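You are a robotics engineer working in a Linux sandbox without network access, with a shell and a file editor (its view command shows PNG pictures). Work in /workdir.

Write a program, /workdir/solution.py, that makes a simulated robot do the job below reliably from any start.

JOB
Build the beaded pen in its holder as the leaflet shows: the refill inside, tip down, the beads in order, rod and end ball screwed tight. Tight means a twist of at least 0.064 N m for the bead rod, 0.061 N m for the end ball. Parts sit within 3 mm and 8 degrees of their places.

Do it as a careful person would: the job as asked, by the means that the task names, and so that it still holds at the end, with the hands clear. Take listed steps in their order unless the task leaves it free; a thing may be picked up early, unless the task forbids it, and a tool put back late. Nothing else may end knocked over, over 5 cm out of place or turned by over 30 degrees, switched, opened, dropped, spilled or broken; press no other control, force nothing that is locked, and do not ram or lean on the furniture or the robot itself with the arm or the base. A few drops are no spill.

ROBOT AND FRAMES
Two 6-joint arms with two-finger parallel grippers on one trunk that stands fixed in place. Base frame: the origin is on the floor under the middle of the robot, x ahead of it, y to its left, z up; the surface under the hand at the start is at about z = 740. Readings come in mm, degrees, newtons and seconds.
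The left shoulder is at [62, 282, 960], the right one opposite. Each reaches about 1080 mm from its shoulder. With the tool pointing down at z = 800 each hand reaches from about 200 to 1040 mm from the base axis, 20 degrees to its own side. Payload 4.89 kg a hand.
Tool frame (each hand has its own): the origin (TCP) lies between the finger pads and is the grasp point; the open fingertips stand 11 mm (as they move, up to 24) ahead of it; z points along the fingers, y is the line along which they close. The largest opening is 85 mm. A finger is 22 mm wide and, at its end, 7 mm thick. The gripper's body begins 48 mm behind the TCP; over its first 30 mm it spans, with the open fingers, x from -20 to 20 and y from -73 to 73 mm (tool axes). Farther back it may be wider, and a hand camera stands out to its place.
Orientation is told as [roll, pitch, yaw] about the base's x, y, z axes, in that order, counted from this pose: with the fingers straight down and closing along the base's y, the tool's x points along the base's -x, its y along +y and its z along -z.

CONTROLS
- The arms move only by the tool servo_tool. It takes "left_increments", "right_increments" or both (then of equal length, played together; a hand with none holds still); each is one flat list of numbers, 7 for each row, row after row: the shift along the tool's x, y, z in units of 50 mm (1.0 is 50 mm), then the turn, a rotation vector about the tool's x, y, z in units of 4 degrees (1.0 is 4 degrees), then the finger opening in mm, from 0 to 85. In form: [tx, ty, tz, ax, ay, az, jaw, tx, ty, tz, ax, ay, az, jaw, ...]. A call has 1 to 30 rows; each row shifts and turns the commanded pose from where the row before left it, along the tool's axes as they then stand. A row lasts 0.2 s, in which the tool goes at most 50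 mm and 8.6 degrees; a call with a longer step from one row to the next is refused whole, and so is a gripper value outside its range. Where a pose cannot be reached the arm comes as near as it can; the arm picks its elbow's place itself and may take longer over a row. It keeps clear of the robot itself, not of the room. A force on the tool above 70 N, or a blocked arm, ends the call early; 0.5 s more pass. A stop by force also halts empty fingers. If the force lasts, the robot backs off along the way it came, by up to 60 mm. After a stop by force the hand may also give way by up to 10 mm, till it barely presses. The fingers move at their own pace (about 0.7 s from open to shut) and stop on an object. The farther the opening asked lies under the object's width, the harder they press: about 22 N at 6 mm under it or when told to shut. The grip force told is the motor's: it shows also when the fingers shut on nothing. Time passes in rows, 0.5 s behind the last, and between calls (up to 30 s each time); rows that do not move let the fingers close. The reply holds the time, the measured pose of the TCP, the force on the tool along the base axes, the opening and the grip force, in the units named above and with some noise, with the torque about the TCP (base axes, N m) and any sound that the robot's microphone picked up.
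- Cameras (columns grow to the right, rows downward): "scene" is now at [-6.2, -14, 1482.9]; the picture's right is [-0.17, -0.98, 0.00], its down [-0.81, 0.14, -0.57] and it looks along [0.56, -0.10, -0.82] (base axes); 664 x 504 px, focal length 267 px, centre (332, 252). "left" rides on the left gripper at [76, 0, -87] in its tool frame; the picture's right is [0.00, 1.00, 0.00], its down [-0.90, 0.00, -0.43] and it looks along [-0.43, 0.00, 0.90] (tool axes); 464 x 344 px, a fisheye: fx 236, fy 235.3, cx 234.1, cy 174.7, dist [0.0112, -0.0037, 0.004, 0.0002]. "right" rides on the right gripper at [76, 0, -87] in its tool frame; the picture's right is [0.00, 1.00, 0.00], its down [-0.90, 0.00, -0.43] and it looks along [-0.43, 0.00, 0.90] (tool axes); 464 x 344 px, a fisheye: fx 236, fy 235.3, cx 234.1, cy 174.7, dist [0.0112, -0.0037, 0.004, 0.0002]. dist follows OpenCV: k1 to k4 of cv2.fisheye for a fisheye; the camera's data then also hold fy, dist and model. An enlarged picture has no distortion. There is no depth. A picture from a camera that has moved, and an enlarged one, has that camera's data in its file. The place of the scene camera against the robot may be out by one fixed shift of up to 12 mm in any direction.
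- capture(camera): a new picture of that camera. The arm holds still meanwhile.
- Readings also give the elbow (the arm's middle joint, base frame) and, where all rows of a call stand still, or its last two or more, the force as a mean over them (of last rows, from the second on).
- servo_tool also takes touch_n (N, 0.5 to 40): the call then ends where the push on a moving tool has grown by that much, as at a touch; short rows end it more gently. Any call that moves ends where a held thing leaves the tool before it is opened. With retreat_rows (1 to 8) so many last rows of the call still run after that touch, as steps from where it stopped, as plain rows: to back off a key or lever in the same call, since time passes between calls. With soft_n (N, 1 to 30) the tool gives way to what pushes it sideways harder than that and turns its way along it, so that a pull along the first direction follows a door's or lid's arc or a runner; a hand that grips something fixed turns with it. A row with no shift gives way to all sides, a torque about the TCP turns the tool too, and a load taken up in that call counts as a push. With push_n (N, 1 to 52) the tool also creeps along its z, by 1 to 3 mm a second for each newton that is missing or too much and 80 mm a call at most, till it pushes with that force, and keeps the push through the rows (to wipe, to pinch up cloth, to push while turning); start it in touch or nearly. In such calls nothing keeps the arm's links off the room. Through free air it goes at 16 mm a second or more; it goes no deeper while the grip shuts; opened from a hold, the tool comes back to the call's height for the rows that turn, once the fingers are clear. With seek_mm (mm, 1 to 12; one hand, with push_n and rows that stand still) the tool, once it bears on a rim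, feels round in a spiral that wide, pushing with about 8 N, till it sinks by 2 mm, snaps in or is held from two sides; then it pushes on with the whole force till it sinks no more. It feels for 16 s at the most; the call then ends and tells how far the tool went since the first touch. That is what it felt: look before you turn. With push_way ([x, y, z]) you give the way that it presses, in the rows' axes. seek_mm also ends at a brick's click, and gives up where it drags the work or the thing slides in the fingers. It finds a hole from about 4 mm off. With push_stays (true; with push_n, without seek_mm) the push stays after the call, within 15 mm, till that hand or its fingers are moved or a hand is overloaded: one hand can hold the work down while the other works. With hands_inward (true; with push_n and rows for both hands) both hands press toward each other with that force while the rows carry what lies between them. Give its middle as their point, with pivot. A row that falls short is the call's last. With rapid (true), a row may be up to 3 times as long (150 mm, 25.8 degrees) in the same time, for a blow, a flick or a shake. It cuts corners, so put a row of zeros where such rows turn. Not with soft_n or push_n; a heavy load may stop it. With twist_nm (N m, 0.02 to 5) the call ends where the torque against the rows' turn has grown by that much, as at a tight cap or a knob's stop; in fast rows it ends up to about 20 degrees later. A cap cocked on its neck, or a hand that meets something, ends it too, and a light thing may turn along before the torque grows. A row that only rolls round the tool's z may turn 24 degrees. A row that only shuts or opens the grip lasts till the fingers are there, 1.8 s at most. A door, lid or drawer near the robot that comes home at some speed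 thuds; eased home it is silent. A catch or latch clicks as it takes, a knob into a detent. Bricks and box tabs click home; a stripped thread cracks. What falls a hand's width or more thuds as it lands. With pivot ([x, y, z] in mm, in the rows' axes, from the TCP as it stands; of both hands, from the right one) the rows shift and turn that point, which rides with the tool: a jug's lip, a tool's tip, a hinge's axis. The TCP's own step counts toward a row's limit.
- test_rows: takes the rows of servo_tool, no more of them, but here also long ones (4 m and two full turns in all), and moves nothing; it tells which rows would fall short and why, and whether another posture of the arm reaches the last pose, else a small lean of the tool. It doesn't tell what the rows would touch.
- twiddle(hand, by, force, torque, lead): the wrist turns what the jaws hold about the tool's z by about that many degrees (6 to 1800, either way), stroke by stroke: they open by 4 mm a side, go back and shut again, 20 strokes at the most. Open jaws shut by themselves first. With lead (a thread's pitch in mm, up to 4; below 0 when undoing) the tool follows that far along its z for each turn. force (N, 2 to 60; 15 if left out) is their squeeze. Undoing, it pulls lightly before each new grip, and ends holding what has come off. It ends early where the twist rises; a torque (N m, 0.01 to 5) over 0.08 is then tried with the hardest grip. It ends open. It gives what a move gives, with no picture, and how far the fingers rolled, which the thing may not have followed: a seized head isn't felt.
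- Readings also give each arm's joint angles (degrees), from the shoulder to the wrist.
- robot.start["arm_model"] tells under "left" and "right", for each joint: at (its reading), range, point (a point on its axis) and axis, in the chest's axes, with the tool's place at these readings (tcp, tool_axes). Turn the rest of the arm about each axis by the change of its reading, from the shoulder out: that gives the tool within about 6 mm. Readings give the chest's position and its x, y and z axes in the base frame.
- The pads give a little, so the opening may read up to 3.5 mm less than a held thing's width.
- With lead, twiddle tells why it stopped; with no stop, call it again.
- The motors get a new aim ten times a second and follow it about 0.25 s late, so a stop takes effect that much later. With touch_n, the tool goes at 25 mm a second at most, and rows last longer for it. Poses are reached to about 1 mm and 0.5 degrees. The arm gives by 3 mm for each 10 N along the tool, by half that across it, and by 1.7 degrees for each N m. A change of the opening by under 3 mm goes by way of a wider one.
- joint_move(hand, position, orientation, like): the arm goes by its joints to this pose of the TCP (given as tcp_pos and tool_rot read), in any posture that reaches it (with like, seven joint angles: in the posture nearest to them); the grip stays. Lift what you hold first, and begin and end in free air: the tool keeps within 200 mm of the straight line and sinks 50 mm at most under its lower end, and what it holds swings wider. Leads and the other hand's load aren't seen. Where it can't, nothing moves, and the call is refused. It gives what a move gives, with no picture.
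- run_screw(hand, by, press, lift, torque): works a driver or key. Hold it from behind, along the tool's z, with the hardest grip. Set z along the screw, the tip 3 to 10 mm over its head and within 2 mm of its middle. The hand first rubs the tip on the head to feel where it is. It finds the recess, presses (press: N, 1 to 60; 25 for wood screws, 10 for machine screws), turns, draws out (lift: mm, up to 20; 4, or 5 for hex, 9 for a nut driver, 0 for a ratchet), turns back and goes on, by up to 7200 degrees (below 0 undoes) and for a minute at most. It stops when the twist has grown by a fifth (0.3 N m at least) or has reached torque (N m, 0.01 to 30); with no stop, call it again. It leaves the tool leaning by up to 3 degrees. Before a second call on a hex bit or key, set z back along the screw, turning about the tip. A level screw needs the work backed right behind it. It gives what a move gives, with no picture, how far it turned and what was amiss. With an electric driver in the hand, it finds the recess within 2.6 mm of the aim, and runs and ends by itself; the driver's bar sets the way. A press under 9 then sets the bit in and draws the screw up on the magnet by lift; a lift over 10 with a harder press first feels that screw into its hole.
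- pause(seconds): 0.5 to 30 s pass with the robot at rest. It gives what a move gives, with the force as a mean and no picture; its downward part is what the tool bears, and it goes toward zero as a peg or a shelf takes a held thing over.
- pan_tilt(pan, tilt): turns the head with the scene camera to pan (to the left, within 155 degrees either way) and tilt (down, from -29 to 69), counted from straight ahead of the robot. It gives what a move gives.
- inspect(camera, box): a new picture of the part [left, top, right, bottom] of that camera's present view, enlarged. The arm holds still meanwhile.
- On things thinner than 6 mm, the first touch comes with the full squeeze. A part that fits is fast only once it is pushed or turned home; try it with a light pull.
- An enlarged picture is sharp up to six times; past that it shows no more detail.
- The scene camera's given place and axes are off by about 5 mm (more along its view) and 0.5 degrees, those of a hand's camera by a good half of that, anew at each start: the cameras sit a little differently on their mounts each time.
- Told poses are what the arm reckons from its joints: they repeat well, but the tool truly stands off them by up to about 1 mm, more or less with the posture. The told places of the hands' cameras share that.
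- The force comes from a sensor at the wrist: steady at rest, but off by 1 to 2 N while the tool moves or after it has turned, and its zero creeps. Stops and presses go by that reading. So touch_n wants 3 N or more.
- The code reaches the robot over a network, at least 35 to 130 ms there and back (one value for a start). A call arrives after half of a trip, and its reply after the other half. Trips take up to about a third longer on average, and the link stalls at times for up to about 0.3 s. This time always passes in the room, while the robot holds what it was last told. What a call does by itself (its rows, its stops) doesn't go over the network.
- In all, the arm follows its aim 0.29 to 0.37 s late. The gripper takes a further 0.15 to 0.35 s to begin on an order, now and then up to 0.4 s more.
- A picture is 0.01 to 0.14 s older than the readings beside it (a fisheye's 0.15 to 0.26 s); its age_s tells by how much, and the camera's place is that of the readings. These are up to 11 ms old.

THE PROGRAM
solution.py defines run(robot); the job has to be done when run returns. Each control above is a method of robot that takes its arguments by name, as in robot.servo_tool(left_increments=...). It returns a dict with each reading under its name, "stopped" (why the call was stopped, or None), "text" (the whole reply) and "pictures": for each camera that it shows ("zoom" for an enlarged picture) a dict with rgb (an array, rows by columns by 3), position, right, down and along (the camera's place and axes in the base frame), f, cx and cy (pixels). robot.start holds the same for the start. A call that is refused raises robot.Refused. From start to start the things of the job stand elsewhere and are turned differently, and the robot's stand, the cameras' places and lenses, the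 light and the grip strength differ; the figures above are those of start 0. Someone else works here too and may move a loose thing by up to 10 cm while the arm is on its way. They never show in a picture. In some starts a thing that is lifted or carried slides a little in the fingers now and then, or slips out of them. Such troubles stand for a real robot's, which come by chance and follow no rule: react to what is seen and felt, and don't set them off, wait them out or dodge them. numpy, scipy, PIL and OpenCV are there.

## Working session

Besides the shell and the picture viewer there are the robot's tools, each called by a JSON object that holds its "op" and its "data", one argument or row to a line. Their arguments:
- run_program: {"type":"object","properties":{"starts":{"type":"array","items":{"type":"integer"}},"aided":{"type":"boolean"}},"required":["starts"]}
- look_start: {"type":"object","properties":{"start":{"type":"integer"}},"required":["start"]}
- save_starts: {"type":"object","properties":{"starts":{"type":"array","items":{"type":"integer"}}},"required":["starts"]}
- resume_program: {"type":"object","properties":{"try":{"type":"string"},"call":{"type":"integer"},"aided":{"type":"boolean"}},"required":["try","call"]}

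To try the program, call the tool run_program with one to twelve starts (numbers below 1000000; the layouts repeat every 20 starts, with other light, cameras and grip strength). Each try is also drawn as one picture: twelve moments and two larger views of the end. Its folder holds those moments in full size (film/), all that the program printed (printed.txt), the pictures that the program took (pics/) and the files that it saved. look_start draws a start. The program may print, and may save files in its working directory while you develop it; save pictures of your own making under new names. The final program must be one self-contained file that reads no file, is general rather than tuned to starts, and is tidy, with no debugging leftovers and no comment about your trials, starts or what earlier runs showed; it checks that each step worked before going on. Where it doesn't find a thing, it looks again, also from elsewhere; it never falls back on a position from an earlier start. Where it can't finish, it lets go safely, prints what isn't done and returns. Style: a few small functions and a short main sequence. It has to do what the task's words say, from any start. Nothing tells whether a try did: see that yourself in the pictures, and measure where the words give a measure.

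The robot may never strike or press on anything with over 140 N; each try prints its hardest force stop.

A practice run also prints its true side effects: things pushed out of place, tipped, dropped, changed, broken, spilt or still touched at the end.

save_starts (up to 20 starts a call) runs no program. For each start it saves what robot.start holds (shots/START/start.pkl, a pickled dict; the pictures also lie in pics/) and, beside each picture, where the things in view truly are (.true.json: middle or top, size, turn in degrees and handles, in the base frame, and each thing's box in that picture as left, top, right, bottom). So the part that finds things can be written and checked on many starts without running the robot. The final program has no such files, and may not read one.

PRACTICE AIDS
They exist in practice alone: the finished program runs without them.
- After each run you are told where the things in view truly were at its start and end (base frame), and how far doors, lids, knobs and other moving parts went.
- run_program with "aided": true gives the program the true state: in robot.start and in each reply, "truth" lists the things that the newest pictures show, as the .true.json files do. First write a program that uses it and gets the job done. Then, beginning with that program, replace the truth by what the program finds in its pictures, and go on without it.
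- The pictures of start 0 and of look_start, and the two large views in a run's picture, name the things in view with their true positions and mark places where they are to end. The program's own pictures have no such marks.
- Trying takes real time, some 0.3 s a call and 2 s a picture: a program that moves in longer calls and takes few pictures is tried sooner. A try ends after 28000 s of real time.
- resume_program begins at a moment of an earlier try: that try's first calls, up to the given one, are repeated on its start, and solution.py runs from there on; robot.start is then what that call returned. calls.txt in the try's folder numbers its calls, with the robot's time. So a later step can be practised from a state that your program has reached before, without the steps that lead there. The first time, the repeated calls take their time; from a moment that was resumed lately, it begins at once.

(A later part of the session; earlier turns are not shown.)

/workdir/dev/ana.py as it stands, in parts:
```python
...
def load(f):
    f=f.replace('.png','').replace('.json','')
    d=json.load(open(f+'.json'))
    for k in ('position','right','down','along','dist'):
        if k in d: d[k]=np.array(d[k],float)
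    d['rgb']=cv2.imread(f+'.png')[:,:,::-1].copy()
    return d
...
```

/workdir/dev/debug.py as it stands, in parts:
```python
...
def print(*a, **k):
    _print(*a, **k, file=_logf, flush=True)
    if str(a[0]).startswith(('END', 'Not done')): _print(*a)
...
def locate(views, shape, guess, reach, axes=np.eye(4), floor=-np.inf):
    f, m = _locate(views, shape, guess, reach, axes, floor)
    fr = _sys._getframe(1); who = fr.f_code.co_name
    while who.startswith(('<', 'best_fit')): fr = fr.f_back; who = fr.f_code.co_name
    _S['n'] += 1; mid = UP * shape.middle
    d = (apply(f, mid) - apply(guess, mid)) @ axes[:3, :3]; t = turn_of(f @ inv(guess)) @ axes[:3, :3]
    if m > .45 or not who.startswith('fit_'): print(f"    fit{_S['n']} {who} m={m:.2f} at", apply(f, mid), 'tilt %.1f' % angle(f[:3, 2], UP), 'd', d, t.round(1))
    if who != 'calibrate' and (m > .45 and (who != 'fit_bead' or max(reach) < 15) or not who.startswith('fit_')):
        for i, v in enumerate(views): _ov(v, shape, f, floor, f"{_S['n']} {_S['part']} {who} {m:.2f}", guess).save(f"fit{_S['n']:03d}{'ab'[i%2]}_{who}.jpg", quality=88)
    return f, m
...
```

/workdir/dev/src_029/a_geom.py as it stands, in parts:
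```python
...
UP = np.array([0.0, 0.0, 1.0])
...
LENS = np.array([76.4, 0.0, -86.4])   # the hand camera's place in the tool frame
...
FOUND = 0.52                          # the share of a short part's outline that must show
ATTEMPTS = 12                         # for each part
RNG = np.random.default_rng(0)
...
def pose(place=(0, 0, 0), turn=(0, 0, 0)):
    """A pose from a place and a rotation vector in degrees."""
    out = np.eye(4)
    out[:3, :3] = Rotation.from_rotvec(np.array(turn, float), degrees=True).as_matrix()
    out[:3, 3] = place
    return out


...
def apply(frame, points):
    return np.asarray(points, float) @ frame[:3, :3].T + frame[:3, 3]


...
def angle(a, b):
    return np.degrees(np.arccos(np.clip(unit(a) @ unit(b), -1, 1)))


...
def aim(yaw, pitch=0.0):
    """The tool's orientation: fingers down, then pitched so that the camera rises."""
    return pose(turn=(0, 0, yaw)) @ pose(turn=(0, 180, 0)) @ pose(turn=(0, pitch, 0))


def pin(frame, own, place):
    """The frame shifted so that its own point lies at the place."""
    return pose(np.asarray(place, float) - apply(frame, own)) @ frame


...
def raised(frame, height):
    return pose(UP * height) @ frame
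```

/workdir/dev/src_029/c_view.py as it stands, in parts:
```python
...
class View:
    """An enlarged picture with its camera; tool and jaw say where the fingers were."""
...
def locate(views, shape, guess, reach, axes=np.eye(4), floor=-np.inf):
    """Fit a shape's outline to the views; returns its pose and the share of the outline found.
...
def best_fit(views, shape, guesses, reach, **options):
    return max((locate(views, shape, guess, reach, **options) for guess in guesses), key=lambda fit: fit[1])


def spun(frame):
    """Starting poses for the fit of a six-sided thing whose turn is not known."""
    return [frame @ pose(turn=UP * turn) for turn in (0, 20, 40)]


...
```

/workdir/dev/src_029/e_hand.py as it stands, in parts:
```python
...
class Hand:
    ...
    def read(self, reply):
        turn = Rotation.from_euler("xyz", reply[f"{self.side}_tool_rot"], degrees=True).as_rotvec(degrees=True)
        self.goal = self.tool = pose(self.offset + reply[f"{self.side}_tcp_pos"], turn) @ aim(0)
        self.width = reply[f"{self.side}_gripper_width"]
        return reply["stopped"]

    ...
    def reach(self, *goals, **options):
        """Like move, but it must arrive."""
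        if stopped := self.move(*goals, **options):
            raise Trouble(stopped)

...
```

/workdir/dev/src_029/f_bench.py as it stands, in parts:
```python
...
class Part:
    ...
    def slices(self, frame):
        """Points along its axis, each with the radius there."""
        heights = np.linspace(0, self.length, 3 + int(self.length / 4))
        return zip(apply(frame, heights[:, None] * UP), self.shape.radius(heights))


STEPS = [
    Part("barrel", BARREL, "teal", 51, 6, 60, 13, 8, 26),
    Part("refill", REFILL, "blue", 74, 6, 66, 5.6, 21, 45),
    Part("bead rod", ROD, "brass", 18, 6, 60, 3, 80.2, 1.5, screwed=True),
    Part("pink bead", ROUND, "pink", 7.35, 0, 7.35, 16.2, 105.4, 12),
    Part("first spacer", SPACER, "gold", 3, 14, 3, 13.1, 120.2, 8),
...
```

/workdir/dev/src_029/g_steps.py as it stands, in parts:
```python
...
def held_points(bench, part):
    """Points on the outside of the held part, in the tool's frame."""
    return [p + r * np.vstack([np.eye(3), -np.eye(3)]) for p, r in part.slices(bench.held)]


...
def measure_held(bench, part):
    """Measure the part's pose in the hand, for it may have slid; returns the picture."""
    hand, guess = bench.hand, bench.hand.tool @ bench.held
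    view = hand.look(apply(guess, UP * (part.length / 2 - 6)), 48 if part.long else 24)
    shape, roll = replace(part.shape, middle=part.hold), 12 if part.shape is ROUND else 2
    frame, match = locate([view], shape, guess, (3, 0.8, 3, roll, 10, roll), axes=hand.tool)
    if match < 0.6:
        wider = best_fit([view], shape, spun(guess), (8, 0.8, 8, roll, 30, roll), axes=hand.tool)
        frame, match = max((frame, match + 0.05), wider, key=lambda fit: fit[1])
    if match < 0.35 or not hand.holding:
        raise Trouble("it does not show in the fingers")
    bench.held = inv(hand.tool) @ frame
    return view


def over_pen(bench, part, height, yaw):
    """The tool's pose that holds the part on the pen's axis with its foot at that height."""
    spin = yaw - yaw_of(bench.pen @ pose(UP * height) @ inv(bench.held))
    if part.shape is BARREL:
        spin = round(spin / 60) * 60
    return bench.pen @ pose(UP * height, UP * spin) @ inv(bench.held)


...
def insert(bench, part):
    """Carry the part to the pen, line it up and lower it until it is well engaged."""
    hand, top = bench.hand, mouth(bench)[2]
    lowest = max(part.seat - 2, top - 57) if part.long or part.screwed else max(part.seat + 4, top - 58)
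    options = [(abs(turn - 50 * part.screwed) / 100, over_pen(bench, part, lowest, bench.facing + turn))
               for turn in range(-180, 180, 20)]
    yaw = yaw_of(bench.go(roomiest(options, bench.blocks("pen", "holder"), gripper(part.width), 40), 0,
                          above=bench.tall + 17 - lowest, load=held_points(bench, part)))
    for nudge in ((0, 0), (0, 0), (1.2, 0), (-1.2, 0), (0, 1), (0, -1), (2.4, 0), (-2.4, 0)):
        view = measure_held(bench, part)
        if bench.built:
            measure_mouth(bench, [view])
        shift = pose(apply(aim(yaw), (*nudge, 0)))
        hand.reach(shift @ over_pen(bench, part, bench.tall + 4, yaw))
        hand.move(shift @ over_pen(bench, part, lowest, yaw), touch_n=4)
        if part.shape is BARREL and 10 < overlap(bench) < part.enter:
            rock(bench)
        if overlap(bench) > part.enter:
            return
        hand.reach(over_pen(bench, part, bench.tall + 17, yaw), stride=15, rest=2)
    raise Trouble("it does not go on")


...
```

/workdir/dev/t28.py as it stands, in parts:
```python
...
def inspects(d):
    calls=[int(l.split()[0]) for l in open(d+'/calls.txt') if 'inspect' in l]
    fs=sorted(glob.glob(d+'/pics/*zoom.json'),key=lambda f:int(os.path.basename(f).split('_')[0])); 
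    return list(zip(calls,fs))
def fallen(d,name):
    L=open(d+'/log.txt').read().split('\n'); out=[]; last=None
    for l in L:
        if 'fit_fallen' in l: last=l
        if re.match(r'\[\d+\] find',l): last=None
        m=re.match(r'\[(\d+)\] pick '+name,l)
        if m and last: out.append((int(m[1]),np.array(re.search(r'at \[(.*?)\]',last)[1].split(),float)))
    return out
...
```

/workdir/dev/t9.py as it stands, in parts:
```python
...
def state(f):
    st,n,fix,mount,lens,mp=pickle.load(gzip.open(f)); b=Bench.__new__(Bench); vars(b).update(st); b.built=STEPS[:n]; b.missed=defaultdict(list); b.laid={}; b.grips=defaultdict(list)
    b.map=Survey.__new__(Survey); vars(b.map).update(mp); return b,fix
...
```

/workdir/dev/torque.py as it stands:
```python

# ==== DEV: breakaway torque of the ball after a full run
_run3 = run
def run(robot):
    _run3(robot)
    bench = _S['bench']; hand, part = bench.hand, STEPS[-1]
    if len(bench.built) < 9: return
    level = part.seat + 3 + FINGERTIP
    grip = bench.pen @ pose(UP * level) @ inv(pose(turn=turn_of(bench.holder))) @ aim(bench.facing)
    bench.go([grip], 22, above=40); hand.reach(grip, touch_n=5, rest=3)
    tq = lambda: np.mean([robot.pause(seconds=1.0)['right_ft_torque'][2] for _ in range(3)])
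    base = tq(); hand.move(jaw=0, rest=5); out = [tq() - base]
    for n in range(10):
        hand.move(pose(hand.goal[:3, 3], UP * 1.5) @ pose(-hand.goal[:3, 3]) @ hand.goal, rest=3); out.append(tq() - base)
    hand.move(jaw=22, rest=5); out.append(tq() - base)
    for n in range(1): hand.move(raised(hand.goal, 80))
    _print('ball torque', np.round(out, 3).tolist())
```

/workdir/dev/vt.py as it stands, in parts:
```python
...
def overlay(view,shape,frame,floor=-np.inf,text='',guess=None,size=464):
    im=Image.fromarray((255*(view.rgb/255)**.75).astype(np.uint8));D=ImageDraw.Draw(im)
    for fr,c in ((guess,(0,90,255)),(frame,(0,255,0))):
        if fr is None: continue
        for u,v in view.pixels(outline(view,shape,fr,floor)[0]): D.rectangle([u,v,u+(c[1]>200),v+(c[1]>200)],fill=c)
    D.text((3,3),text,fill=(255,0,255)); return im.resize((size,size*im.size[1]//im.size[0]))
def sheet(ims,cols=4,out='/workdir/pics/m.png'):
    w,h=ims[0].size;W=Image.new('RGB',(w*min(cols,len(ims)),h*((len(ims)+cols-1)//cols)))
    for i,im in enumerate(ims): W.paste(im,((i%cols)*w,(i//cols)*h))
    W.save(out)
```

View /workdir/pics/m.png

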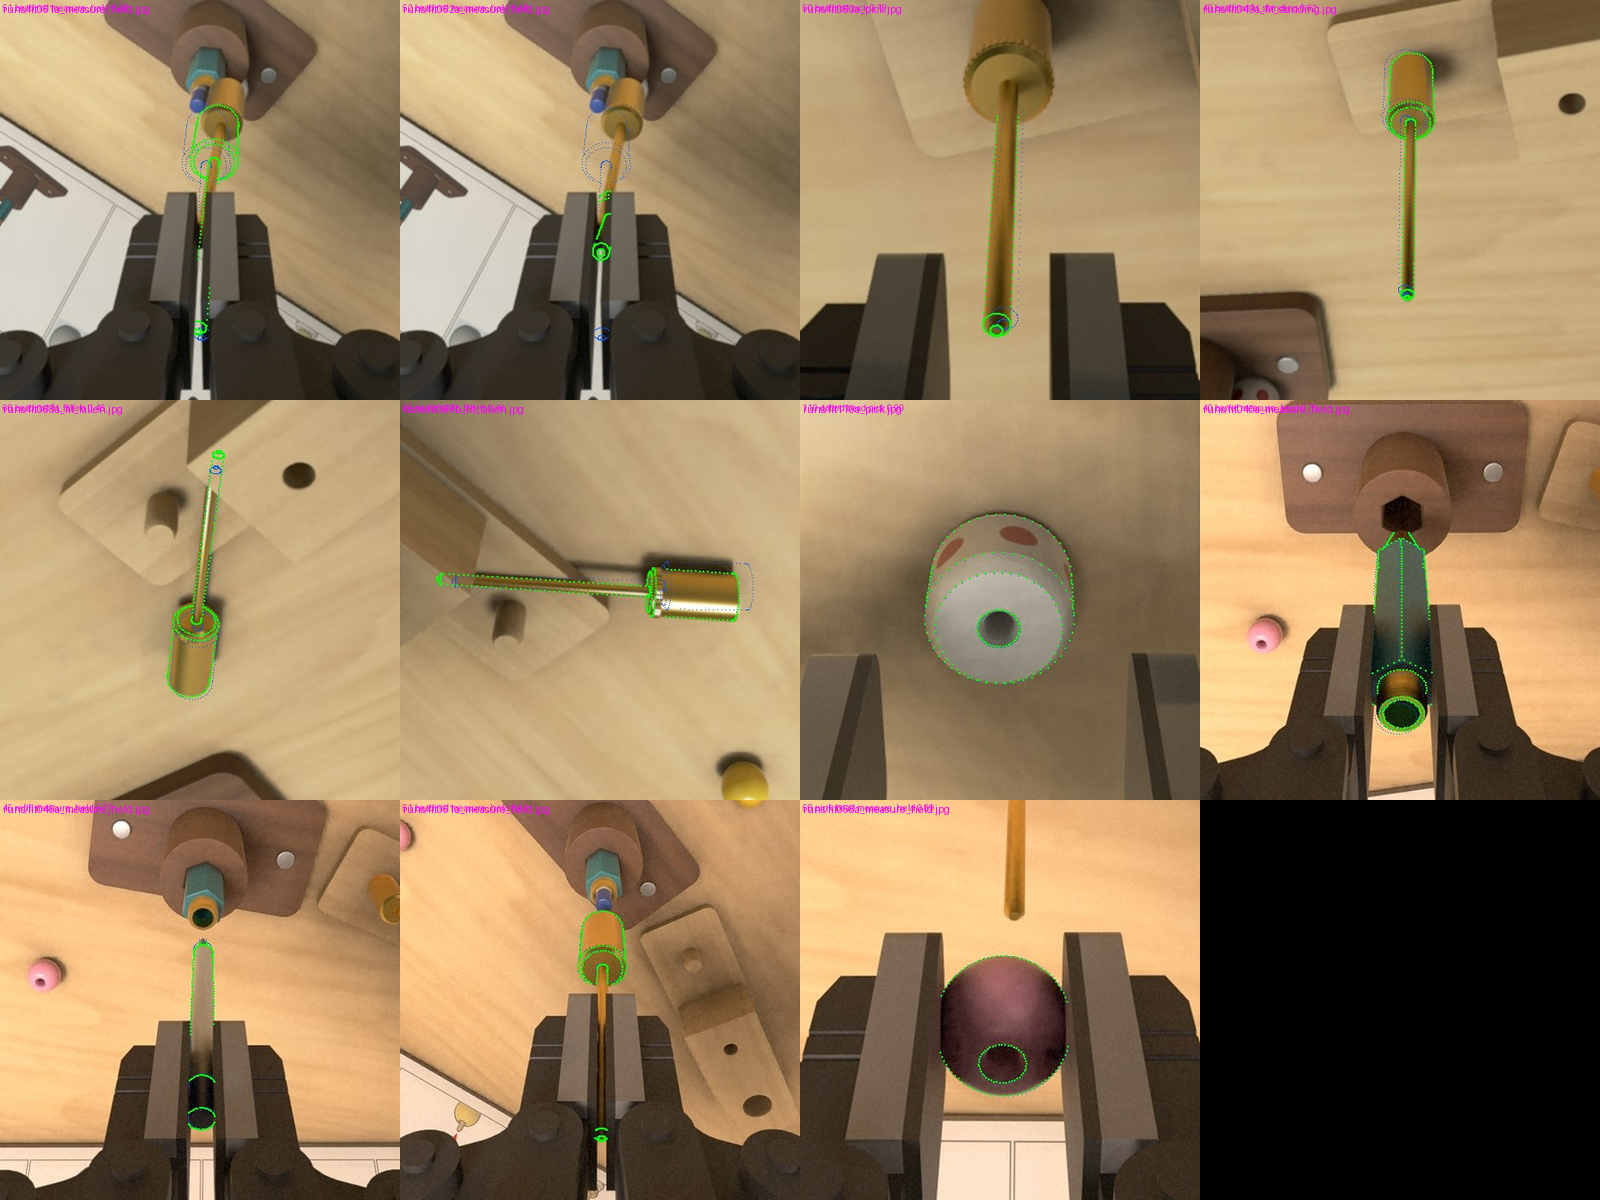

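```bash
cd /workdir && cat > dev/tmp.py <<'E'
from dev.ed import *
sub('g_steps.py', '''        wider = best_fit([view], shape, spun(guess), (8, 0.8, 8, roll, 30, roll), axes=hand.tool)
''', '''        slid = [raised(turned, -13 * n) for n, turned in product(range(1 + 2 * part.long), spun(guess))]
        wider = best_fit([view], shape, slid, (8, 3, 8, 10, 30, roll), axes=hand.tool)
''', 'if match < 0.35 or not hand.holding:', 'if match < 0.45 or not hand.holding:')
E
python -m dev.tmp; cat > dev/t31.py <<'E'
from dev.t28 import *
ims=[]
for d in sorted(glob.glob('runs/02[69]_start*')):
    L=open(d+'/log.txt').read(); m=re.search(r'\[(\d+)\] insert bead rod\n(?:.*cannot.*\n)*    fit\d+ measure_held m=(\S+)',L)
    if not m or float(m[2])>.6: continue
    n=int(m[1]); f=[f for c,f in inspects(d) if c>n][0]; b,fix=state(sorted(glob.glob(d+'/state*'))[2]); part=STEPS[2]
    v=View(load(f),fix)
    st=sorted(glob.glob(d+'/state*'))[2]; mount=pickle.load(gzip.open(st))[3]
    # tool from the pen pose: upright grip at the lens position
    eye=v.told[:3,3]; best=min(np.arange(-180,180,.1),key=lambda y:norm(apply(pin(aim(y),LENS,eye),(0,0,0))[:2]-b.pen[:2,3]))
    tool=pin(aim(best),LENS,eye); v.tool,v.jaw=tool,2.8
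    guess=tool@pin(aim(0),UP*60,(0,0,17.2)); shape=replace(part.shape,middle=part.hold); t=time.time()
    fr,mt=locate([v],shape,guess,(3,.8,3,2,10,2),axes=tool)
    slid=[raised(turned,-13*n) for n,turned in product(range(3),spun(guess))]
    w,wm=best_fit([v],shape,slid,(8,3,8,10,30,2),axes=tool)
    print(d,m[2],'%.2f'%mt,'wide %.2f'%wm,'foot diff',(w-fr)[:3,3],'tilt %.1f'%angle(w[:3,2],UP),'t%.0f'%(time.time()-t))
    ims.append(overlay(v,shape,w,guess=fr,text=d))
sheet(ims,3)
E
python -m dev.t31
```

```text
runs/026_start42 0.48 0.51 wide 0.71 foot diff [  3.09  13.63 -20.79] tilt 0.9 t3
runs/029_start35 0.60 0.52 wide 0.62 foot diff [ 0.04  2.48 -6.26] tilt 3.1 t3
runs/029_start57 0.28 0.23 wide 0.74 foot diff [ -9.44  -1.2  -25.97] tilt 5.1 t3
```

View /workdir/pics/m.png

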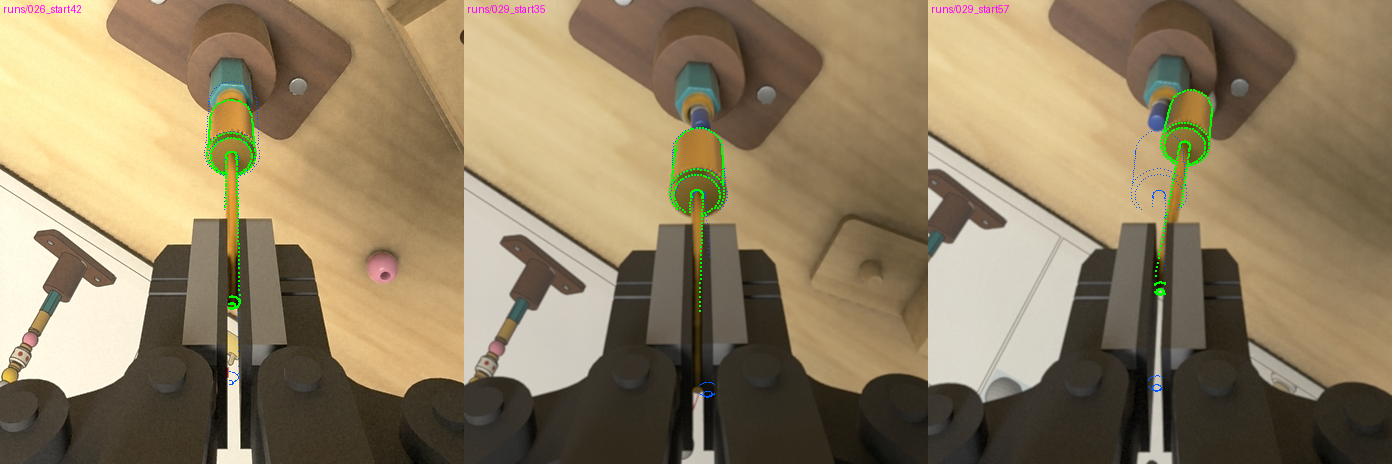

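```bash
cd /workdir && cat > dev/tmp.py <<'E'
from dev.ed import *
sub('a_geom.py', 'ATTEMPTS = 12 ', '''SLIDE = 25.0                          # the room left under a long part, in case it slides in the fingers
ATTEMPTS = 12 ''')
sub('g_steps.py', '(frame, match + 0.05), wider', '(frame, match + 0.12), wider',
'''    """Points on the outside of the held part, in the tool's frame."""
    return [p + r * np.vstack([np.eye(3), -np.eye(3)]) for p, r in part.slices(bench.held)]
''', '''    """Points on the outside of the held part, as low as it may slide, in the tool's frame."""
    sunk = pose(-bench.hand.tool[2, :3] * SLIDE * part.long) @ bench.held
    return [p + r * np.vstack([np.eye(3), -np.eye(3)]) for p, r in part.slices(sunk)]
''',
'''                          above=bench.tall + 17 - lowest, load=held_points(bench, part)))
''', '''                          above=bench.tall + 17 + SLIDE * part.long - lowest, load=held_points(bench, part)))
    if part.long:
        measure_held(bench, part)
        hand.reach(over_pen(bench, part, bench.tall + 17, yaw), stride=15, rest=2)
''', '(frame, match + 0.12), wider, key=lambda fit: fit[1])\n    if match < 0.45 or', '(frame, match), wider, key=lambda fit: fit[1] - 0.12 * (fit is wider))\n    if match < 0.42 or')
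sub('dev/torque.py', 'range(3)])', 'range(2)])', 'for n in range(10):', 'for n in range(22):', 'np.round(out, 3).tolist()', 'np.round(np.array(out) * 100).astype(int).tolist()')
E
python -m dev.tmp; timeout 500 python -m dev.t25 | cut -c1-150 | head -12; dev/build.sh dev/torque.py
```

```text
barrel up yaw 1 pitch -0 at [ 520. -120.  862.] held [-0.  0. 17.] [-0.  0. -1.] inserted at yaw 16 pitch -0 at
      down yaw 1 pitch -0 at [ 520. -120.  817.] held [-0. -0. 17.] [-0.  0. -1.] axis 0 t0
barrel lying yaw 151 pitch -33 at [ 525.84 -120.    813.34] held [ 7.   0.  21.5] [ 0.84  0.   -0.54] inserted at yaw -74 pitch 57 a
      down yaw -30 pitch -33 at [593.56 193.76 768.52] held [ 7.  -0.  21.5] [ 0.84  0.   -0.54] axis 90 t1
barrel down yaw 1 pitch 0 at [ 520.  -120.   820.4] held [-0.  0. 17.] [-0. -0.  1.]
      down yaw -90 pitch 60 at [618.59 196.17 763.8 ] held [-0.  0. 17.] [-0. -0.  1.] axis 120 t1
refill up yaw 1 pitch -0 at [ 520. -120.  868.] held [-0.  0. 17.] [-0.  0. -1.] inserted at yaw -0 pitch -0 at
      down yaw 1 pitch -0 at [ 520. -120.  823.] held [-0.  0. 17.] [-0.  0. -1.] axis 0 t0
refill lying yaw 151 pitch -0 at [ 520.  -120.   810.3] held [ 0.   0.  22.5] [ 1.  0. -0.] inserted at yaw -60 pitch 90 a
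      down yaw 0 pitch -0 at [596.31 180.06 766.47] held [-0.  -0.  22.5] [ 1.  0. -0.] axis 90 t1
refill down yaw 1 pitch -0 at [ 520.  -120.   813.4] held [ 0.  0. 17.] [ 0. -0.  1.]
      down yaw 90 pitch 60 at [624.51 185.49 763.8 ] held [ 0.  0. 17.] [ 0. -0.  1.] axis 120 t1
1307 solution.py
```

{"op": "run_program", "data": {
  "starts": [40,41,42,44,45,46,48,49,53,57]
}}

```text
start 40: the program ran to its end; ended at 752 s after 398 calls; force stops 0; side effects: none; picture: runs/030_start40/film.png
truly, at the start (base frame, mm): pen barrel middle [405.0, 130.0, 785.0], turned -55.0 degrees; ink refill middle [432.0, 93.0, 785.0], turned -55.0 degrees; pink bead middle [567.0, -33.0, 747.0], turned 28.0 degrees; gold spacer middle [557.0, -190.0, 757.0], turned -26.0 degrees; dotted bead middle [579.0, 131.0, 748.0], turned 146.0 degrees; gold spacer middle [664.0, -185.0, 757.0], turned -26.0 degrees; yellow bead middle [742.0, -17.0, 747.0], turned -17.0 degrees; bead rod middle [458.0, 54.0, 790.0], turned -55.0 degrees; end ball middle [600.0, -210.0, 760.0], turned -26.0 degrees; beaded pen leaflet middle [794.0, 142.0, 873.0], turned -48.0 degrees; purple bead middle [642.0, -230.0, 761.0], turned -26.0 degrees; pen parts rack middle [431.0, 93.0, 758.0], turned -55.0 degrees; green bead middle [579.0, -145.0, 761.0], turned -26.0 degrees; bead board middle [621.0, -165.0, 749.0], turned -26.0 degrees; green tape middle [823.0, -372.0, 749.0], turned -155.0 degrees
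truly, at the end (base frame, mm): pen barrel middle [600.0, 6.0, 787.0], turned -40.0 degrees; ink refill middle [600.0, 6.0, 800.0], turned -40.0 degrees; pink bead middle [601.0, 6.0, 853.0], turned 38.0 degrees; gold spacer middle [600.0, 6.0, 885.0], turned -20.0 degrees; dotted bead middle [600.0, 6.0, 874.0], turned 159.0 degrees; gold spacer middle [600.0, 6.0, 863.0], turned -16.0 degrees; yellow bead middle [600.0, 6.0, 895.0], turned -11.0 degrees; bead rod middle [600.0, 6.0, 864.0], turned -14.0 degrees; end ball middle [600.0, 6.0, 908.0], turned -2.0 degrees; green bead middle [579.0, -145.0, 761.0], turned -26.0 degrees; beaded pen leaflet middle [794.0, 142.0, 873.0], turned -48.0 degrees; bead board middle [621.0, -165.0, 749.0], turned -26.0 degrees; pen parts rack middle [431.0, 93.0, 758.0], turned -55.0 degrees; purple bead middle [642.0, -230.0, 761.0], turned -26.0 degrees
truly, parts that move: club box left front ear turns from 90 (shut) to 0 (open) degrees: -0 at the start, -0 to -0 on the way, -0 at the end
END built 9 troubles 0 calls 320 time 625.2 real 932 cpu 36
ball torque [-1, -1, -1, -1, 0, -1, -2, -2, -2, -2, -2, -2, -2, -2, -2, -2, -2, 0, -1, 0, 0, 0, 0, 2]

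start 41: the program ran to its end; ended at 761 s after 414 calls; force stops 0; side effects: none; picture: runs/030_start41/film.png
truly, at the start (base frame, mm): pen barrel middle [451.0, 155.0, 785.0], turned -55.0 degrees; ink refill middle [478.0, 119.0, 785.0], turned -55.0 degrees; pink bead middle [568.0, -159.0, 747.0], turned 4.0 degrees; gold spacer middle [634.0, -169.0, 757.0], turned -60.0 degrees; dotted bead middle [480.0, -114.0, 748.0], turned -173.0 degrees; gold spacer middle [724.0, -225.0, 757.0], turned -60.0 degrees; yellow bead middle [519.0, 16.0, 747.0], turned -29.0 degrees; bead rod middle [503.0, 80.0, 790.0], turned -55.0 degrees; end ball middle [657.0, -209.0, 760.0], turned -60.0 degrees; purple bead middle [681.0, -250.0, 761.0], turned -60.0 degrees; beaded pen leaflet middle [742.0, 138.0, 873.0], turned -53.0 degrees; bead board middle [700.0, -184.0, 749.0], turned -60.0 degrees; green bead middle [677.0, -144.0, 761.0], turned -60.0 degrees; green tape middle [823.0, -372.0, 749.0], turned -155.0 degrees; eraser middle [876.0, -319.0, 748.0], turned -37.0 degrees; pen parts rack middle [477.0, 118.0, 758.0], turned -55.0 degrees
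truly, at the end (base frame, mm): pen barrel middle [600.0, 6.0, 787.0], turned -40.0 degrees; ink refill middle [600.0, 6.0, 800.0], turned -35.0 degrees; pink bead middle [600.0, 6.0, 853.0], turned 16.0 degrees; gold spacer middle [600.0, 7.0, 863.0], turned -54.0 degrees; dotted bead middle [600.0, 7.0, 874.0], turned -152.0 degrees; gold spacer middle [600.0, 7.0, 885.0], turned -44.0 degrees; yellow bead middle [600.0, 6.0, 895.0], turned -12.0 degrees; bead rod middle [600.0, 6.0, 864.0], turned -14.0 degrees; end ball middle [600.0, 6.0, 908.0], turned -36.0 degrees; beaded pen leaflet middle [742.0, 138.0, 873.0], turned -53.0 degrees; green bead middle [677.0, -144.0, 761.0], turned -60.0 degrees; pen parts rack middle [477.0, 118.0, 758.0], turned -55.0 degrees; bead board middle [700.0, -184.0, 749.0], turned -60.0 degrees; purple bead middle [681.0, -250.0, 761.0], turned -60.0 degrees
truly, parts that move: club box left front ear turns from 90 (shut) to 0 (open) degrees: -0 at the start, -0 to -0 on the way, -0 at the end; club box left side turns from 90 (shut) to 0 (open) degrees: 0 at the start, 0 to 0 on the way, 0 at the end
END built 9 troubles 1 calls 336 time 633.7 real 925 cpu 40
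ball torque [-2, -2, 0, -1, -1, -2, -3, -3, -3, -3, -3, -3, -2, -4, -2, -3, -4, -2, -3, -2, -2, -2, -2, 0]

start 42: the program ran to its end; ended at 721 s after 384 calls; force stops 0; side effects: none; picture: runs/030_start42/film.png
truly, at the start (base frame, mm): pen barrel middle [488.0, 197.0, 785.0], turned -67.0 degrees; ink refill middle [507.0, 156.0, 785.0], turned -67.0 degrees; pink bead middle [545.0, 284.0, 747.0], turned -141.0 degrees; dotted bead middle [563.0, 68.0, 748.0], turned 114.0 degrees; yellow bead middle [813.0, -66.0, 747.0], turned -176.0 degrees; bead rod middle [524.0, 113.0, 790.0], turned -67.0 degrees; beaded pen leaflet middle [731.0, 332.0, 873.0], turned -51.0 degrees; green bead middle [696.0, -1.0, 761.0], turned -10.0 degrees; pen parts rack middle [506.0, 156.0, 758.0], turned -67.0 degrees; purple bead middle [780.0, -67.0, 761.0], turned -10.0 degrees; bead board middle [742.0, -9.0, 749.0], turned -10.0 degrees; green tape middle [823.0, -231.0, 749.0], turned -155.0 degrees
truly, at the end (base frame, mm): pen barrel middle [600.0, 148.0, 788.0], turned -43.0 degrees; ink refill middle [600.0, 149.0, 800.0], turned -65.0 degrees; pink bead middle [600.0, 149.0, 853.0], turned -135.0 degrees; gold spacer middle [600.0, 149.0, 863.0], turned 0.0 degrees; dotted bead middle [600.0, 149.0, 874.0], turned 126.0 degrees; gold spacer middle [600.0, 149.0, 885.0], turned 9.0 degrees; yellow bead middle [600.0, 149.0, 895.0], turned -118.0 degrees; bead rod middle [600.0, 149.0, 864.0], turned -27.0 degrees; end ball middle [600.0, 149.0, 908.0], turned 11.0 degrees; pen parts rack middle [506.0, 156.0, 758.0], turned -67.0 degrees; beaded pen leaflet middle [731.0, 332.0, 873.0], turned -51.0 degrees; green bead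 middle [696.0, -1.0, 761.0], turned -10.0 degrees; bead board middle [742.0, -9.0, 749.0], turned -10.0 degrees; purple bead middle [779.0, -67.0, 761.0], turned -10.0 degrees
truly, parts that move: club box left front ear turns from 90 (shut) to 0 (open) degrees: -0 at the start, -0 to -0 on the way, -0 at the end; club box left side turns from 90 (shut) to 0 (open) degrees: 0 at the start, 0 to 0 on the way, 0 at the end; club box left back ear turns from 90 (shut) to 0 (open) degrees: 0 at the start, 0 to 0 on the way, 0 at the end; club box left lid wing turns from 90 (shut) to 0 (open) degrees: 0 at the start, 0 to 0 on the way, 0 at the end
END built 9 troubles 0 calls 306 time 596.8 real 899 cpu 36
ball torque [0, -2, -1, -3, -4, -3, -4, -5, -5, -5, -6, -5, -6, -6, -6, -6, -6, -6, -7, -6, -7, -6, -8, -5]

start 44: the program ran to its end; ended at 778 s after 418 calls; force stops 0; side effects: none; picture: runs/030_start44/film.png
truly, at the start (base frame, mm): pen barrel middle [472.0, 288.0, 785.0], turned -39.0 degrees; ink refill middle [509.0, 261.0, 785.0], turned -39.0 degrees; pink bead middle [378.0, 111.0, 747.0], turned 151.0 degrees; gold spacer middle [509.0, -25.0, 757.0], turned -55.0 degrees; dotted bead middle [657.0, 91.0, 748.0], turned -107.0 degrees; gold spacer middle [604.0, -73.0, 757.0], turned -55.0 degrees; yellow bead middle [607.0, -153.0, 747.0], turned 43.0 degrees; bead rod middle [544.0, 231.0, 790.0], turned -39.0 degrees; end ball middle [536.0, -63.0, 760.0], turned -55.0 degrees; beaded pen leaflet middle [723.0, 343.0, 873.0], turned -34.0 degrees; purple bead middle [563.0, -102.0, 761.0], turned -55.0 degrees; green bead middle [550.0, 4.0, 761.0], turned -55.0 degrees; bead board middle [577.0, -35.0, 749.0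], turned -55.0 degrees; pen parts rack middle [507.0, 260.0, 758.0], turned -39.0 degrees; green tape middle [788.0, -266.0, 749.0], turned -155.0 degrees; eraser middle [841.0, -213.0, 748.0], turned -37.0 degrees
truly, at the end (base frame, mm): pen barrel middle [565.0, 112.0, 787.0], turned -42.0 degrees; ink refill middle [566.0, 112.0, 800.0], turned -35.0 degrees; pink bead middle [566.0, 112.0, 853.0], turned 156.0 degrees; gold spacer middle [566.0, 112.0, 863.0], turned -39.0 degrees; dotted bead middle [566.0, 112.0, 874.0], turned -127.0 degrees; gold spacer middle [566.0, 112.0, 885.0], turned -42.0 degrees; yellow bead middle [566.0, 112.0, 895.0], turned 140.0 degrees; bead rod middle [566.0, 112.0, 864.0], turned 0.0 degrees; end ball middle [566.0, 112.0, 908.0], turned -37.0 degrees; green bead middle [550.0, 4.0, 761.0], turned -55.0 degrees; bead board middle [577.0, -35.0, 749.0], turned -55.0 degrees; pen parts rack middle [508.0, 260.0, 758.0], turned -39.0 degrees; purple bead middle [563.0, -102.0, 761.0], turned -55.0 degrees; beaded pen leaflet middle [723.0, 343.0, 873.0], turned -34.0 degrees
truly, parts that move: club box left front ear turns from 90 (shut) to 0 (open) degrees: -0 at the start, -0 to -0 on the way, -0 at the end
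END built 9 troubles 1 calls 340 time 654.5 real 1031 cpu 73
ball torque [0, 2, 1, -2, -2, -2, -4, -2, -2, -5, -4, -3, -2, -5, -2, -5, -5, -2, -5, -4, -2, -4, -3, -2]

start 45: the program ran to its end; ended at 724 s after 396 calls; force stops 0; side effects: none; picture: runs/030_start45/film.png
truly, at the start (base frame, mm): pen barrel middle [444.0, 215.0, 785.0], turned -36.0 degrees; ink refill middle [481.0, 189.0, 785.0], turned -36.0 degrees; pink bead middle [503.0, 50.0, 747.0], turned -165.0 degrees; gold spacer middle [602.0, -51.0, 757.0], turned -51.0 degrees; dotted bead middle [586.0, 5.0, 748.0], turned -163.0 degrees; yellow bead middle [583.0, 70.0, 747.0], turned -39.0 degrees; bead rod middle [518.0, 160.0, 790.0], turned -36.0 degrees; end ball middle [632.0, -88.0, 760.0], turned -51.0 degrees; purple bead middle [662.0, -124.0, 761.0], turned -51.0 degrees; beaded pen leaflet middle [754.0, 263.0, 873.0], turned -36.0 degrees; green bead middle [641.0, -20.0, 761.0], turned -51.0 degrees; bead board middle [671.0, -56.0, 749.0], turned -51.0 degrees; pen parts rack middle [480.0, 188.0, 758.0], turned -36.0 degrees; green tape middle [858.0, -266.0, 749.0], turned -155.0 degrees
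truly, at the end (base frame, mm): pen barrel middle [636.0, 112.0, 787.0], turned -40.0 degrees; ink refill middle [635.0, 112.0, 800.0], turned -29.0 degrees; pink bead middle [635.0, 112.0, 853.0], turned -161.0 degrees; gold spacer middle [636.0, 113.0, 863.0], turned -42.0 degrees; dotted bead middle [635.0, 112.0, 874.0], turned -158.0 degrees; gold spacer middle [636.0, 112.0, 885.0], turned -39.0 degrees; yellow bead middle [636.0, 112.0, 895.0], turned -28.0 degrees; bead rod middle [636.0, 112.0, 864.0], turned 4.0 degrees; end ball middle [636.0, 112.0, 908.0], turned -19.0 degrees; beaded pen leaflet middle [754.0, 263.0, 873.0], turned -36.0 degrees; green bead middle [641.0, -20.0, 761.0], turned -51.0 degrees; bead board middle [671.0, -56.0, 749.0], turned -51.0 degrees; pen parts rack middle [480.0, 188.0, 758.0], turned -36.0 degrees; purple bead middle [662.0, -124.0, 761.0], turned -51.0 degrees
truly, parts that move: club box left front ear turns from 90 (shut) to 0 (open) degrees: -0 at the start, -0 to -0 on the way, -0 at the end; club box left side turns from 90 (shut) to 0 (open) degrees: 0 at the start, 0 to 0 on the way, 0 at the end
END built 9 troubles 0 calls 318 time 599.7 real 895 cpu 35
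ball torque [1, -2, -2, -1, -2, -1, 0, -2, -2, -2, -2, -2, -2, -4, -2, -3, -4, -3, -3, -2, -2, -3, -2, -2]

start 46: the program ran to its end; ended at 753 s after 422 calls; force stops 0; side effects: none; picture: runs/030_start46/film.png
truly, at the start (base frame, mm): pen barrel middle [377.0, 268.0, 785.0], turned -96.0 degrees; ink refill middle [373.0, 223.0, 785.0], turned -96.0 degrees; pink bead middle [534.0, -229.0, 747.0], turned 68.0 degrees; gold spacer middle [301.0, 92.0, 757.0], turned -88.0 degrees; dotted bead middle [521.0, 134.0, 748.0], turned -156.0 degrees; gold spacer middle [355.0, 0.0, 757.0], turned -88.0 degrees; yellow bead middle [462.0, -220.0, 747.0], turned 31.0 degrees; bead rod middle [367.0, 177.0, 790.0], turned -96.0 degrees; end ball middle [303.0, 45.0, 760.0], turned -88.0 degrees; notepad middle [519.0, -345.0, 748.0], turned -94.0 degrees; eraser middle [444.0, -345.0, 748.0], turned -82.0 degrees; beaded pen leaflet middle [725.0, 84.0, 873.0], turned -95.0 degrees; green tape middle [369.0, -345.0, 749.0], turned 160.0 degrees; purple bead middle [305.0, -2.0, 761.0], turned -88.0 degrees; pen parts rack middle [372.0, 224.0, 758.0], turned -96.0 degrees; blue ribbon spool middle [809.0, -235.0, 754.0], turned 90.0 degrees
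truly, at the end (base frame, mm): pen barrel middle [479.0, 80.0, 787.0], turned -85.0 degrees; pink bead middle [479.0, 80.0, 853.0], turned 80.0 degrees; gold spacer middle [479.0, 80.0, 885.0], turned -63.0 degrees; dotted bead middle [479.0, 80.0, 874.0], turned -155.0 degrees; gold spacer middle [479.0, 80.0, 863.0], turned -70.0 degrees; yellow bead middle [479.0, 80.0, 895.0], turned 57.0 degrees; bead rod middle [479.0, 80.0, 864.0], turned -55.0 degrees; end ball middle [479.0, 80.0, 908.0], turned -61.0 degrees; green bead middle [351.0, 94.0, 761.0], turned -88.0 degrees; bead board middle [352.0, 47.0, 749.0], turned -88.0 degrees; beaded pen leaflet middle [725.0, 84.0, 873.0], turned -95.0 degrees; purple bead middle [304.0, -2.0, 761.0], turned -88.0 degrees; pen parts rack middle [372.0, 223.0, 758.0], turned -96.0 degrees
truly, parts that move: club box left side turns from 90 (shut) to 0 (open) degrees: 0 at the start, 0 to 0 on the way, 0 at the end; club box left back ear turns from 90 (shut) to 0 (open) degrees: 0 at the start, 0 to 0 on the way, 0 at the end; club box left front ear turns from 90 (shut) to 0 (open) degrees: -0 at the start, -0 to -0 on the way, -0 at the end; club box left lid wing turns from 90 (shut) to 0 (open) degrees: 0 at the start, 0 to 0 on the way, 0 at the end
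END built 9 troubles 1 calls 344 time 630.8 real 971 cpu 38
ball torque [-1, 0, 0, 0, 0, 0, 0, -5, -2, -2, -1, 0, 0, 0, 0, 0, 0, 2, 1, 1, 2, 3, 2, 2]

start 48: the program ran to its end; ended at 719 s after 384 calls; force stops 0; side effects: none; picture: runs/030_start48/film.png
truly, at the start (base frame, mm): pen barrel middle [345.0, 3.0, 785.0], turned -9.0 degrees; ink refill middle [390.0, -3.0, 785.0], turned -9.0 degrees; pink bead middle [520.0, -216.0, 747.0], turned -97.0 degrees; gold spacer middle [618.0, -187.0, 757.0], turned -48.0 degrees; dotted bead middle [491.0, -122.0, 748.0], turned 135.0 degrees; gold spacer middle [718.0, -223.0, 757.0], turned -48.0 degrees; yellow bead middle [633.0, -265.0, 747.0], turned 111.0 degrees; bead rod middle [436.0, -11.0, 790.0], turned -9.0 degrees; end ball middle [649.0, -222.0, 760.0], turned -48.0 degrees; beaded pen leaflet middle [731.0, 55.0, 873.0], turned -48.0 degrees; pen parts rack middle [390.0, -4.0, 758.0], turned -9.0 degrees; green bead middle [655.0, -154.0, 761.0], turned -48.0 degrees; bead board middle [686.0, -188.0, 749.0], turned -48.0 degrees; purple bead middle [681.0, -257.0, 761.0], turned -48.0 degrees
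truly, at the end (base frame, mm): pen barrel middle [600.0, -64.0, 787.0], turned 20.0 degrees; ink refill middle [600.0, -65.0, 800.0], turned -11.0 degrees; pink bead middle [600.0, -65.0, 853.0], turned -82.0 degrees; gold spacer middle [600.0, -65.0, 863.0], turned -52.0 degrees; dotted bead middle [600.0, -65.0, 874.0], turned 144.0 degrees; gold spacer middle [600.0, -65.0, 885.0], turned -41.0 degrees; yellow bead middle [600.0, -65.0, 895.0], turned 127.0 degrees; bead rod middle [600.0, -64.0, 864.0], turned 39.0 degrees; end ball middle [600.0, -64.0, 908.0], turned -9.0 degrees; beaded pen leaflet middle [731.0, 55.0, 873.0], turned -48.0 degrees; green bead middle [655.0, -154.0, 761.0], turned -48.0 degrees; bead board middle [686.0, -188.0, 749.0], turned -48.0 degrees; purple bead middle [681.0, -257.0, 761.0], turned -48.0 degrees; pen parts rack middle [390.0, -4.0, 758.0], turned -9.0 degrees
truly, parts that move: club box left front ear turns from 90 (shut) to 0 (open) degrees: -0 at the start, -0 to -0 on the way, -0 at the end; club box left side turns from 90 (shut) to 0 (open) degrees: 0 at the start, 0 to 0 on the way, 0 at the end
END built 9 troubles 0 calls 306 time 595.2 real 884 cpu 34
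ball torque [0, 0, 0, 0, 0, -1, -2, -2, -2, -2, -1, -4, -3, -2, -3, -4, -2, -2, -2, -2, -3, -3, -4, -2]

start 49: the program ran to its end; ended at 709 s after 390 calls; force stops 0; side effects: none; picture: runs/030_start49/film.png
truly, at the start (base frame, mm): pen barrel middle [416.0, 180.0, 785.0], turned -69.0 degrees; ink refill middle [434.0, 138.0, 785.0], turned -69.0 degrees; pink bead middle [519.0, 315.0, 747.0], turned -122.0 degrees; gold spacer middle [622.0, 73.0, 757.0], turned -54.0 degrees; dotted bead middle [494.0, 44.0, 748.0], turned 22.0 degrees; gold spacer middle [718.0, 27.0, 757.0], turned -54.0 degrees; yellow bead middle [596.0, 97.0, 747.0], turned 172.0 degrees; bead rod middle [449.0, 94.0, 790.0], turned -69.0 degrees; end ball middle [650.0, 35.0, 760.0], turned -54.0 degrees; beaded pen leaflet middle [747.0, 352.0, 873.0], turned -48.0 degrees; purple bead middle [678.0, -3.0, 761.0], turned -54.0 degrees; green bead middle [662.0, 102.0, 761.0], turned -54.0 degrees; bead board middle [690.0, 65.0, 749.0], turned -54.0 degrees; green tape middle [788.0, -195.0, 749.0], turned -155.0 degrees; pen parts rack middle [432.0, 138.0, 758.0], turned -69.0 degrees; eraser middle [841.0, -142.0, 748.0], turned -37.0 degrees
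truly, at the end (base frame, mm): pen barrel middle [565.0, 183.0, 787.0], turned -40.0 degrees; ink refill middle [565.0, 183.0, 800.0], turned -59.0 degrees; pink bead middle [565.0, 183.0, 853.0], turned -113.0 degrees; gold spacer middle [565.0, 183.0, 863.0], turned -36.0 degrees; dotted bead middle [565.0, 183.0, 874.0], turned 28.0 degrees; gold spacer middle [565.0, 183.0, 885.0], turned -51.0 degrees; yellow bead middle [565.0, 183.0, 895.0], turned 98.0 degrees; bead rod middle [565.0, 183.0, 864.0], turned -23.0 degrees; end ball middle [565.0, 183.0, 908.0], turned -28.0 degrees; green bead middle [662.0, 102.0, 761.0], turned -54.0 degrees; pen parts rack middle [433.0, 138.0, 758.0], turned -69.0 degrees; beaded pen leaflet middle [747.0, 352.0, 873.0], turned -48.0 degrees; bead board middle [690.0, 65.0, 749.0], turned -54.0 degrees; purple bead middle [678.0, -3.0, 761.0], turned -54.0 degrees
truly, parts that move: club box left side turns from 90 (shut) to 0 (open) degrees: 0 at the start, 0 to 0 on the way, 0 at the end; club box left back ear turns from 90 (shut) to 0 (open) degrees: 0 at the start, 0 to 0 on the way, 0 at the end
END built 9 troubles 0 calls 312 time 586.2 real 922 cpu 36
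ball torque [0, 0, 0, 0, -2, -5, -2, -4, -4, -3, -6, -4, -3, -4, -4, -6, -5, -5, -6, -6, -8, -6, -6, -6]

start 53: the program ran to its end; ended at 795 s after 421 calls; force stops 0; side effects: none; picture: runs/030_start53/film.png
truly, at the start (base frame, mm): pen barrel middle [444.0, -39.0, 785.0], turned -61.0 degrees; ink refill middle [467.0, -79.0, 785.0], turned -61.0 degrees; pink bead middle [348.0, -449.0, 747.0], turned 90.0 degrees; gold spacer middle [398.0, -433.0, 757.0], turned -81.0 degrees; dotted bead middle [560.0, -355.0, 748.0], turned 141.0 degrees; gold spacer middle [463.0, -517.0, 757.0], turned -81.0 degrees; yellow bead middle [343.0, -370.0, 747.0], turned -16.0 degrees; bead rod middle [489.0, -120.0, 790.0], turned -61.0 degrees; end ball middle [406.0, -479.0, 760.0], turned -81.0 degrees; pen parts rack middle [466.0, -79.0, 758.0], turned -61.0 degrees; notepad middle [519.0, -695.0, 748.0], turned -94.0 degrees; purple bead middle [413.0, -525.0, 761.0], turned -81.0 degrees; eraser middle [444.0, -695.0, 748.0], turned -82.0 degrees; bead board middle [455.0, -471.0, 749.0], turned -81.0 degrees; green bead middle [447.0, -425.0, 761.0], turned -81.0 degrees; green tape middle [369.0, -695.0, 749.0], turned 160.0 degrees
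truly, at the end (base frame, mm): pen barrel middle [479.0, -270.0, 787.0], turned -85.0 degrees; ink refill middle [479.0, -269.0, 800.0], turned -63.0 degrees; pink bead middle [479.0, -270.0, 853.0], turned 95.0 degrees; gold spacer middle [479.0, -270.0, 863.0], turned -77.0 degrees; dotted bead middle [479.0, -270.0, 874.0], turned 156.0 degrees; gold spacer middle [479.0, -270.0, 885.0], turned -55.0 degrees; yellow bead middle [479.0, -270.0, 895.0], turned 6.0 degrees; bead rod middle [479.0, -270.0, 864.0], turned -26.0 degrees; end ball middle [479.0, -270.0, 908.0], turned -63.0 degrees; green bead middle [447.0, -425.0, 761.0], turned -81.0 degrees; pen parts rack middle [466.0, -79.0, 758.0], turned -62.0 degrees; bead board middle [455.0, -471.0, 749.0], turned -81.0 degrees; beaded pen leaflet middle [771.0, -252.0, 873.0], turned -81.0 degrees; purple bead middle [413.0, -525.0, 761.0], turned -81.0 degrees
truly, parts that move: club box left back ear turns from 90 (shut) to 0 (open) degrees: 0 at the start, 0 to 0 on the way, 0 at the end; club box left front ear turns from 90 (shut) to 0 (open) degrees: -0 at the start, -0 to -0 on the way, -0 at the end; club box left side turns from 90 (shut) to 0 (open) degrees: 0 at the start, 0 to 0 on the way, 0 at the end
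END built 9 troubles 1 calls 343 time 666.9 real 1028 cpu 49
ball torque [0, 2, 3, 2, 3, 4, 1, 2, 0, -3, 0, -2, 0, -1, -2, 2, 1, 0, 0, 0, -1, 0, 0, 2]

start 57: the program ran to its end; ended at 743 s after 387 calls; force stops 0; side effects: none; picture: runs/030_start57/film.png
truly, at the start (base frame, mm): pen barrel middle [334.0, 141.0, 785.0], turned -36.0 degrees; ink refill middle [372.0, 115.0, 785.0], turned -36.0 degrees; pink bead middle [855.0, -36.0, 748.0], turned 121.0 degrees; gold spacer middle [628.0, -8.0, 757.0], turned -75.0 degrees; dotted bead middle [560.0, 139.0, 756.0], turned 130.0 degrees; gold spacer middle [701.0, -86.0, 757.0], turned -75.0 degrees; yellow bead middle [499.0, 24.0, 747.0], turned 79.0 degrees; bead rod middle [409.0, 86.0, 790.0], turned -36.0 degrees; end ball middle [641.0, -53.0, 760.0], turned -75.0 degrees; beaded pen leaflet middle [703.0, 268.0, 873.0], turned -47.0 degrees; purple bead middle [653.0, -99.0, 761.0], turned -75.0 degrees; green tape middle [788.0, -266.0, 749.0], turned -155.0 degrees; eraser middle [841.0, -213.0, 748.0], turned -37.0 degrees; bead board middle [689.0, -40.0, 749.0], turned -75.0 degrees; green bead middle [677.0, 5.0, 761.0], turned -75.0 degrees; club box left front ear middle [846.0, -336.0, 741.0], turned to -0.0 degrees (shut 90.0, open 0.0)
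truly, at the end (base frame, mm): pen barrel middle [565.0, 112.0, 787.0], turned -40.0 degrees; ink refill middle [565.0, 113.0, 800.0], turned -27.0 degrees; pink bead middle [564.0, 112.0, 853.0], turned 64.0 degrees; gold spacer middle [565.0, 113.0, 863.0], turned -72.0 degrees; dotted bead middle [565.0, 112.0, 874.0], turned -131.0 degrees; gold spacer middle [565.0, 112.0, 885.0], turned -70.0 degrees; yellow bead middle [565.0, 112.0, 895.0], turned 98.0 degrees; bead rod middle [565.0, 112.0, 864.0], turned 12.0 degrees; end ball middle [565.0, 112.0, 908.0], turned -56.0 degrees; beaded pen leaflet middle [703.0, 268.0, 873.0], turned -47.0 degrees; green bead middle [677.0, 5.0, 761.0], turned -75.0 degrees; pen parts rack middle [371.0, 114.0, 758.0], turned -36.0 degrees; bead board middle [689.0, -40.0, 749.0], turned -75.0 degrees; purple bead middle [653.0, -99.0, 761.0], turned -75.0 degrees
truly, parts that move: club box left front ear turns from 90 (shut) to 0 (open) degrees: -0 at the start, -0 to -0 on the way, -0 at the end; club box left back ear turns from 90 (shut) to 0 (open) degrees: 0 at the start, 0 to 0 on the way, 0 at the end; club box left lid wing turns from 90 (shut) to 0 (open) degrees: 0 at the start, 0 to 0 on the way, 0 at the end; club box left side turns from 90 (shut) to 0 (open) degrees: 0 at the start, 0 to 0 on the way, 0 at the end
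END built 9 troubles 0 calls 309 time 615.0 real 936 cpu 42
ball torque [0, -1, -1, 0, -2, 0, -2, -4, -4, -4, -4, -3, -4, -3, -2, -4, -4, -4, -5, -4, -4, -4, -4, -3]
```

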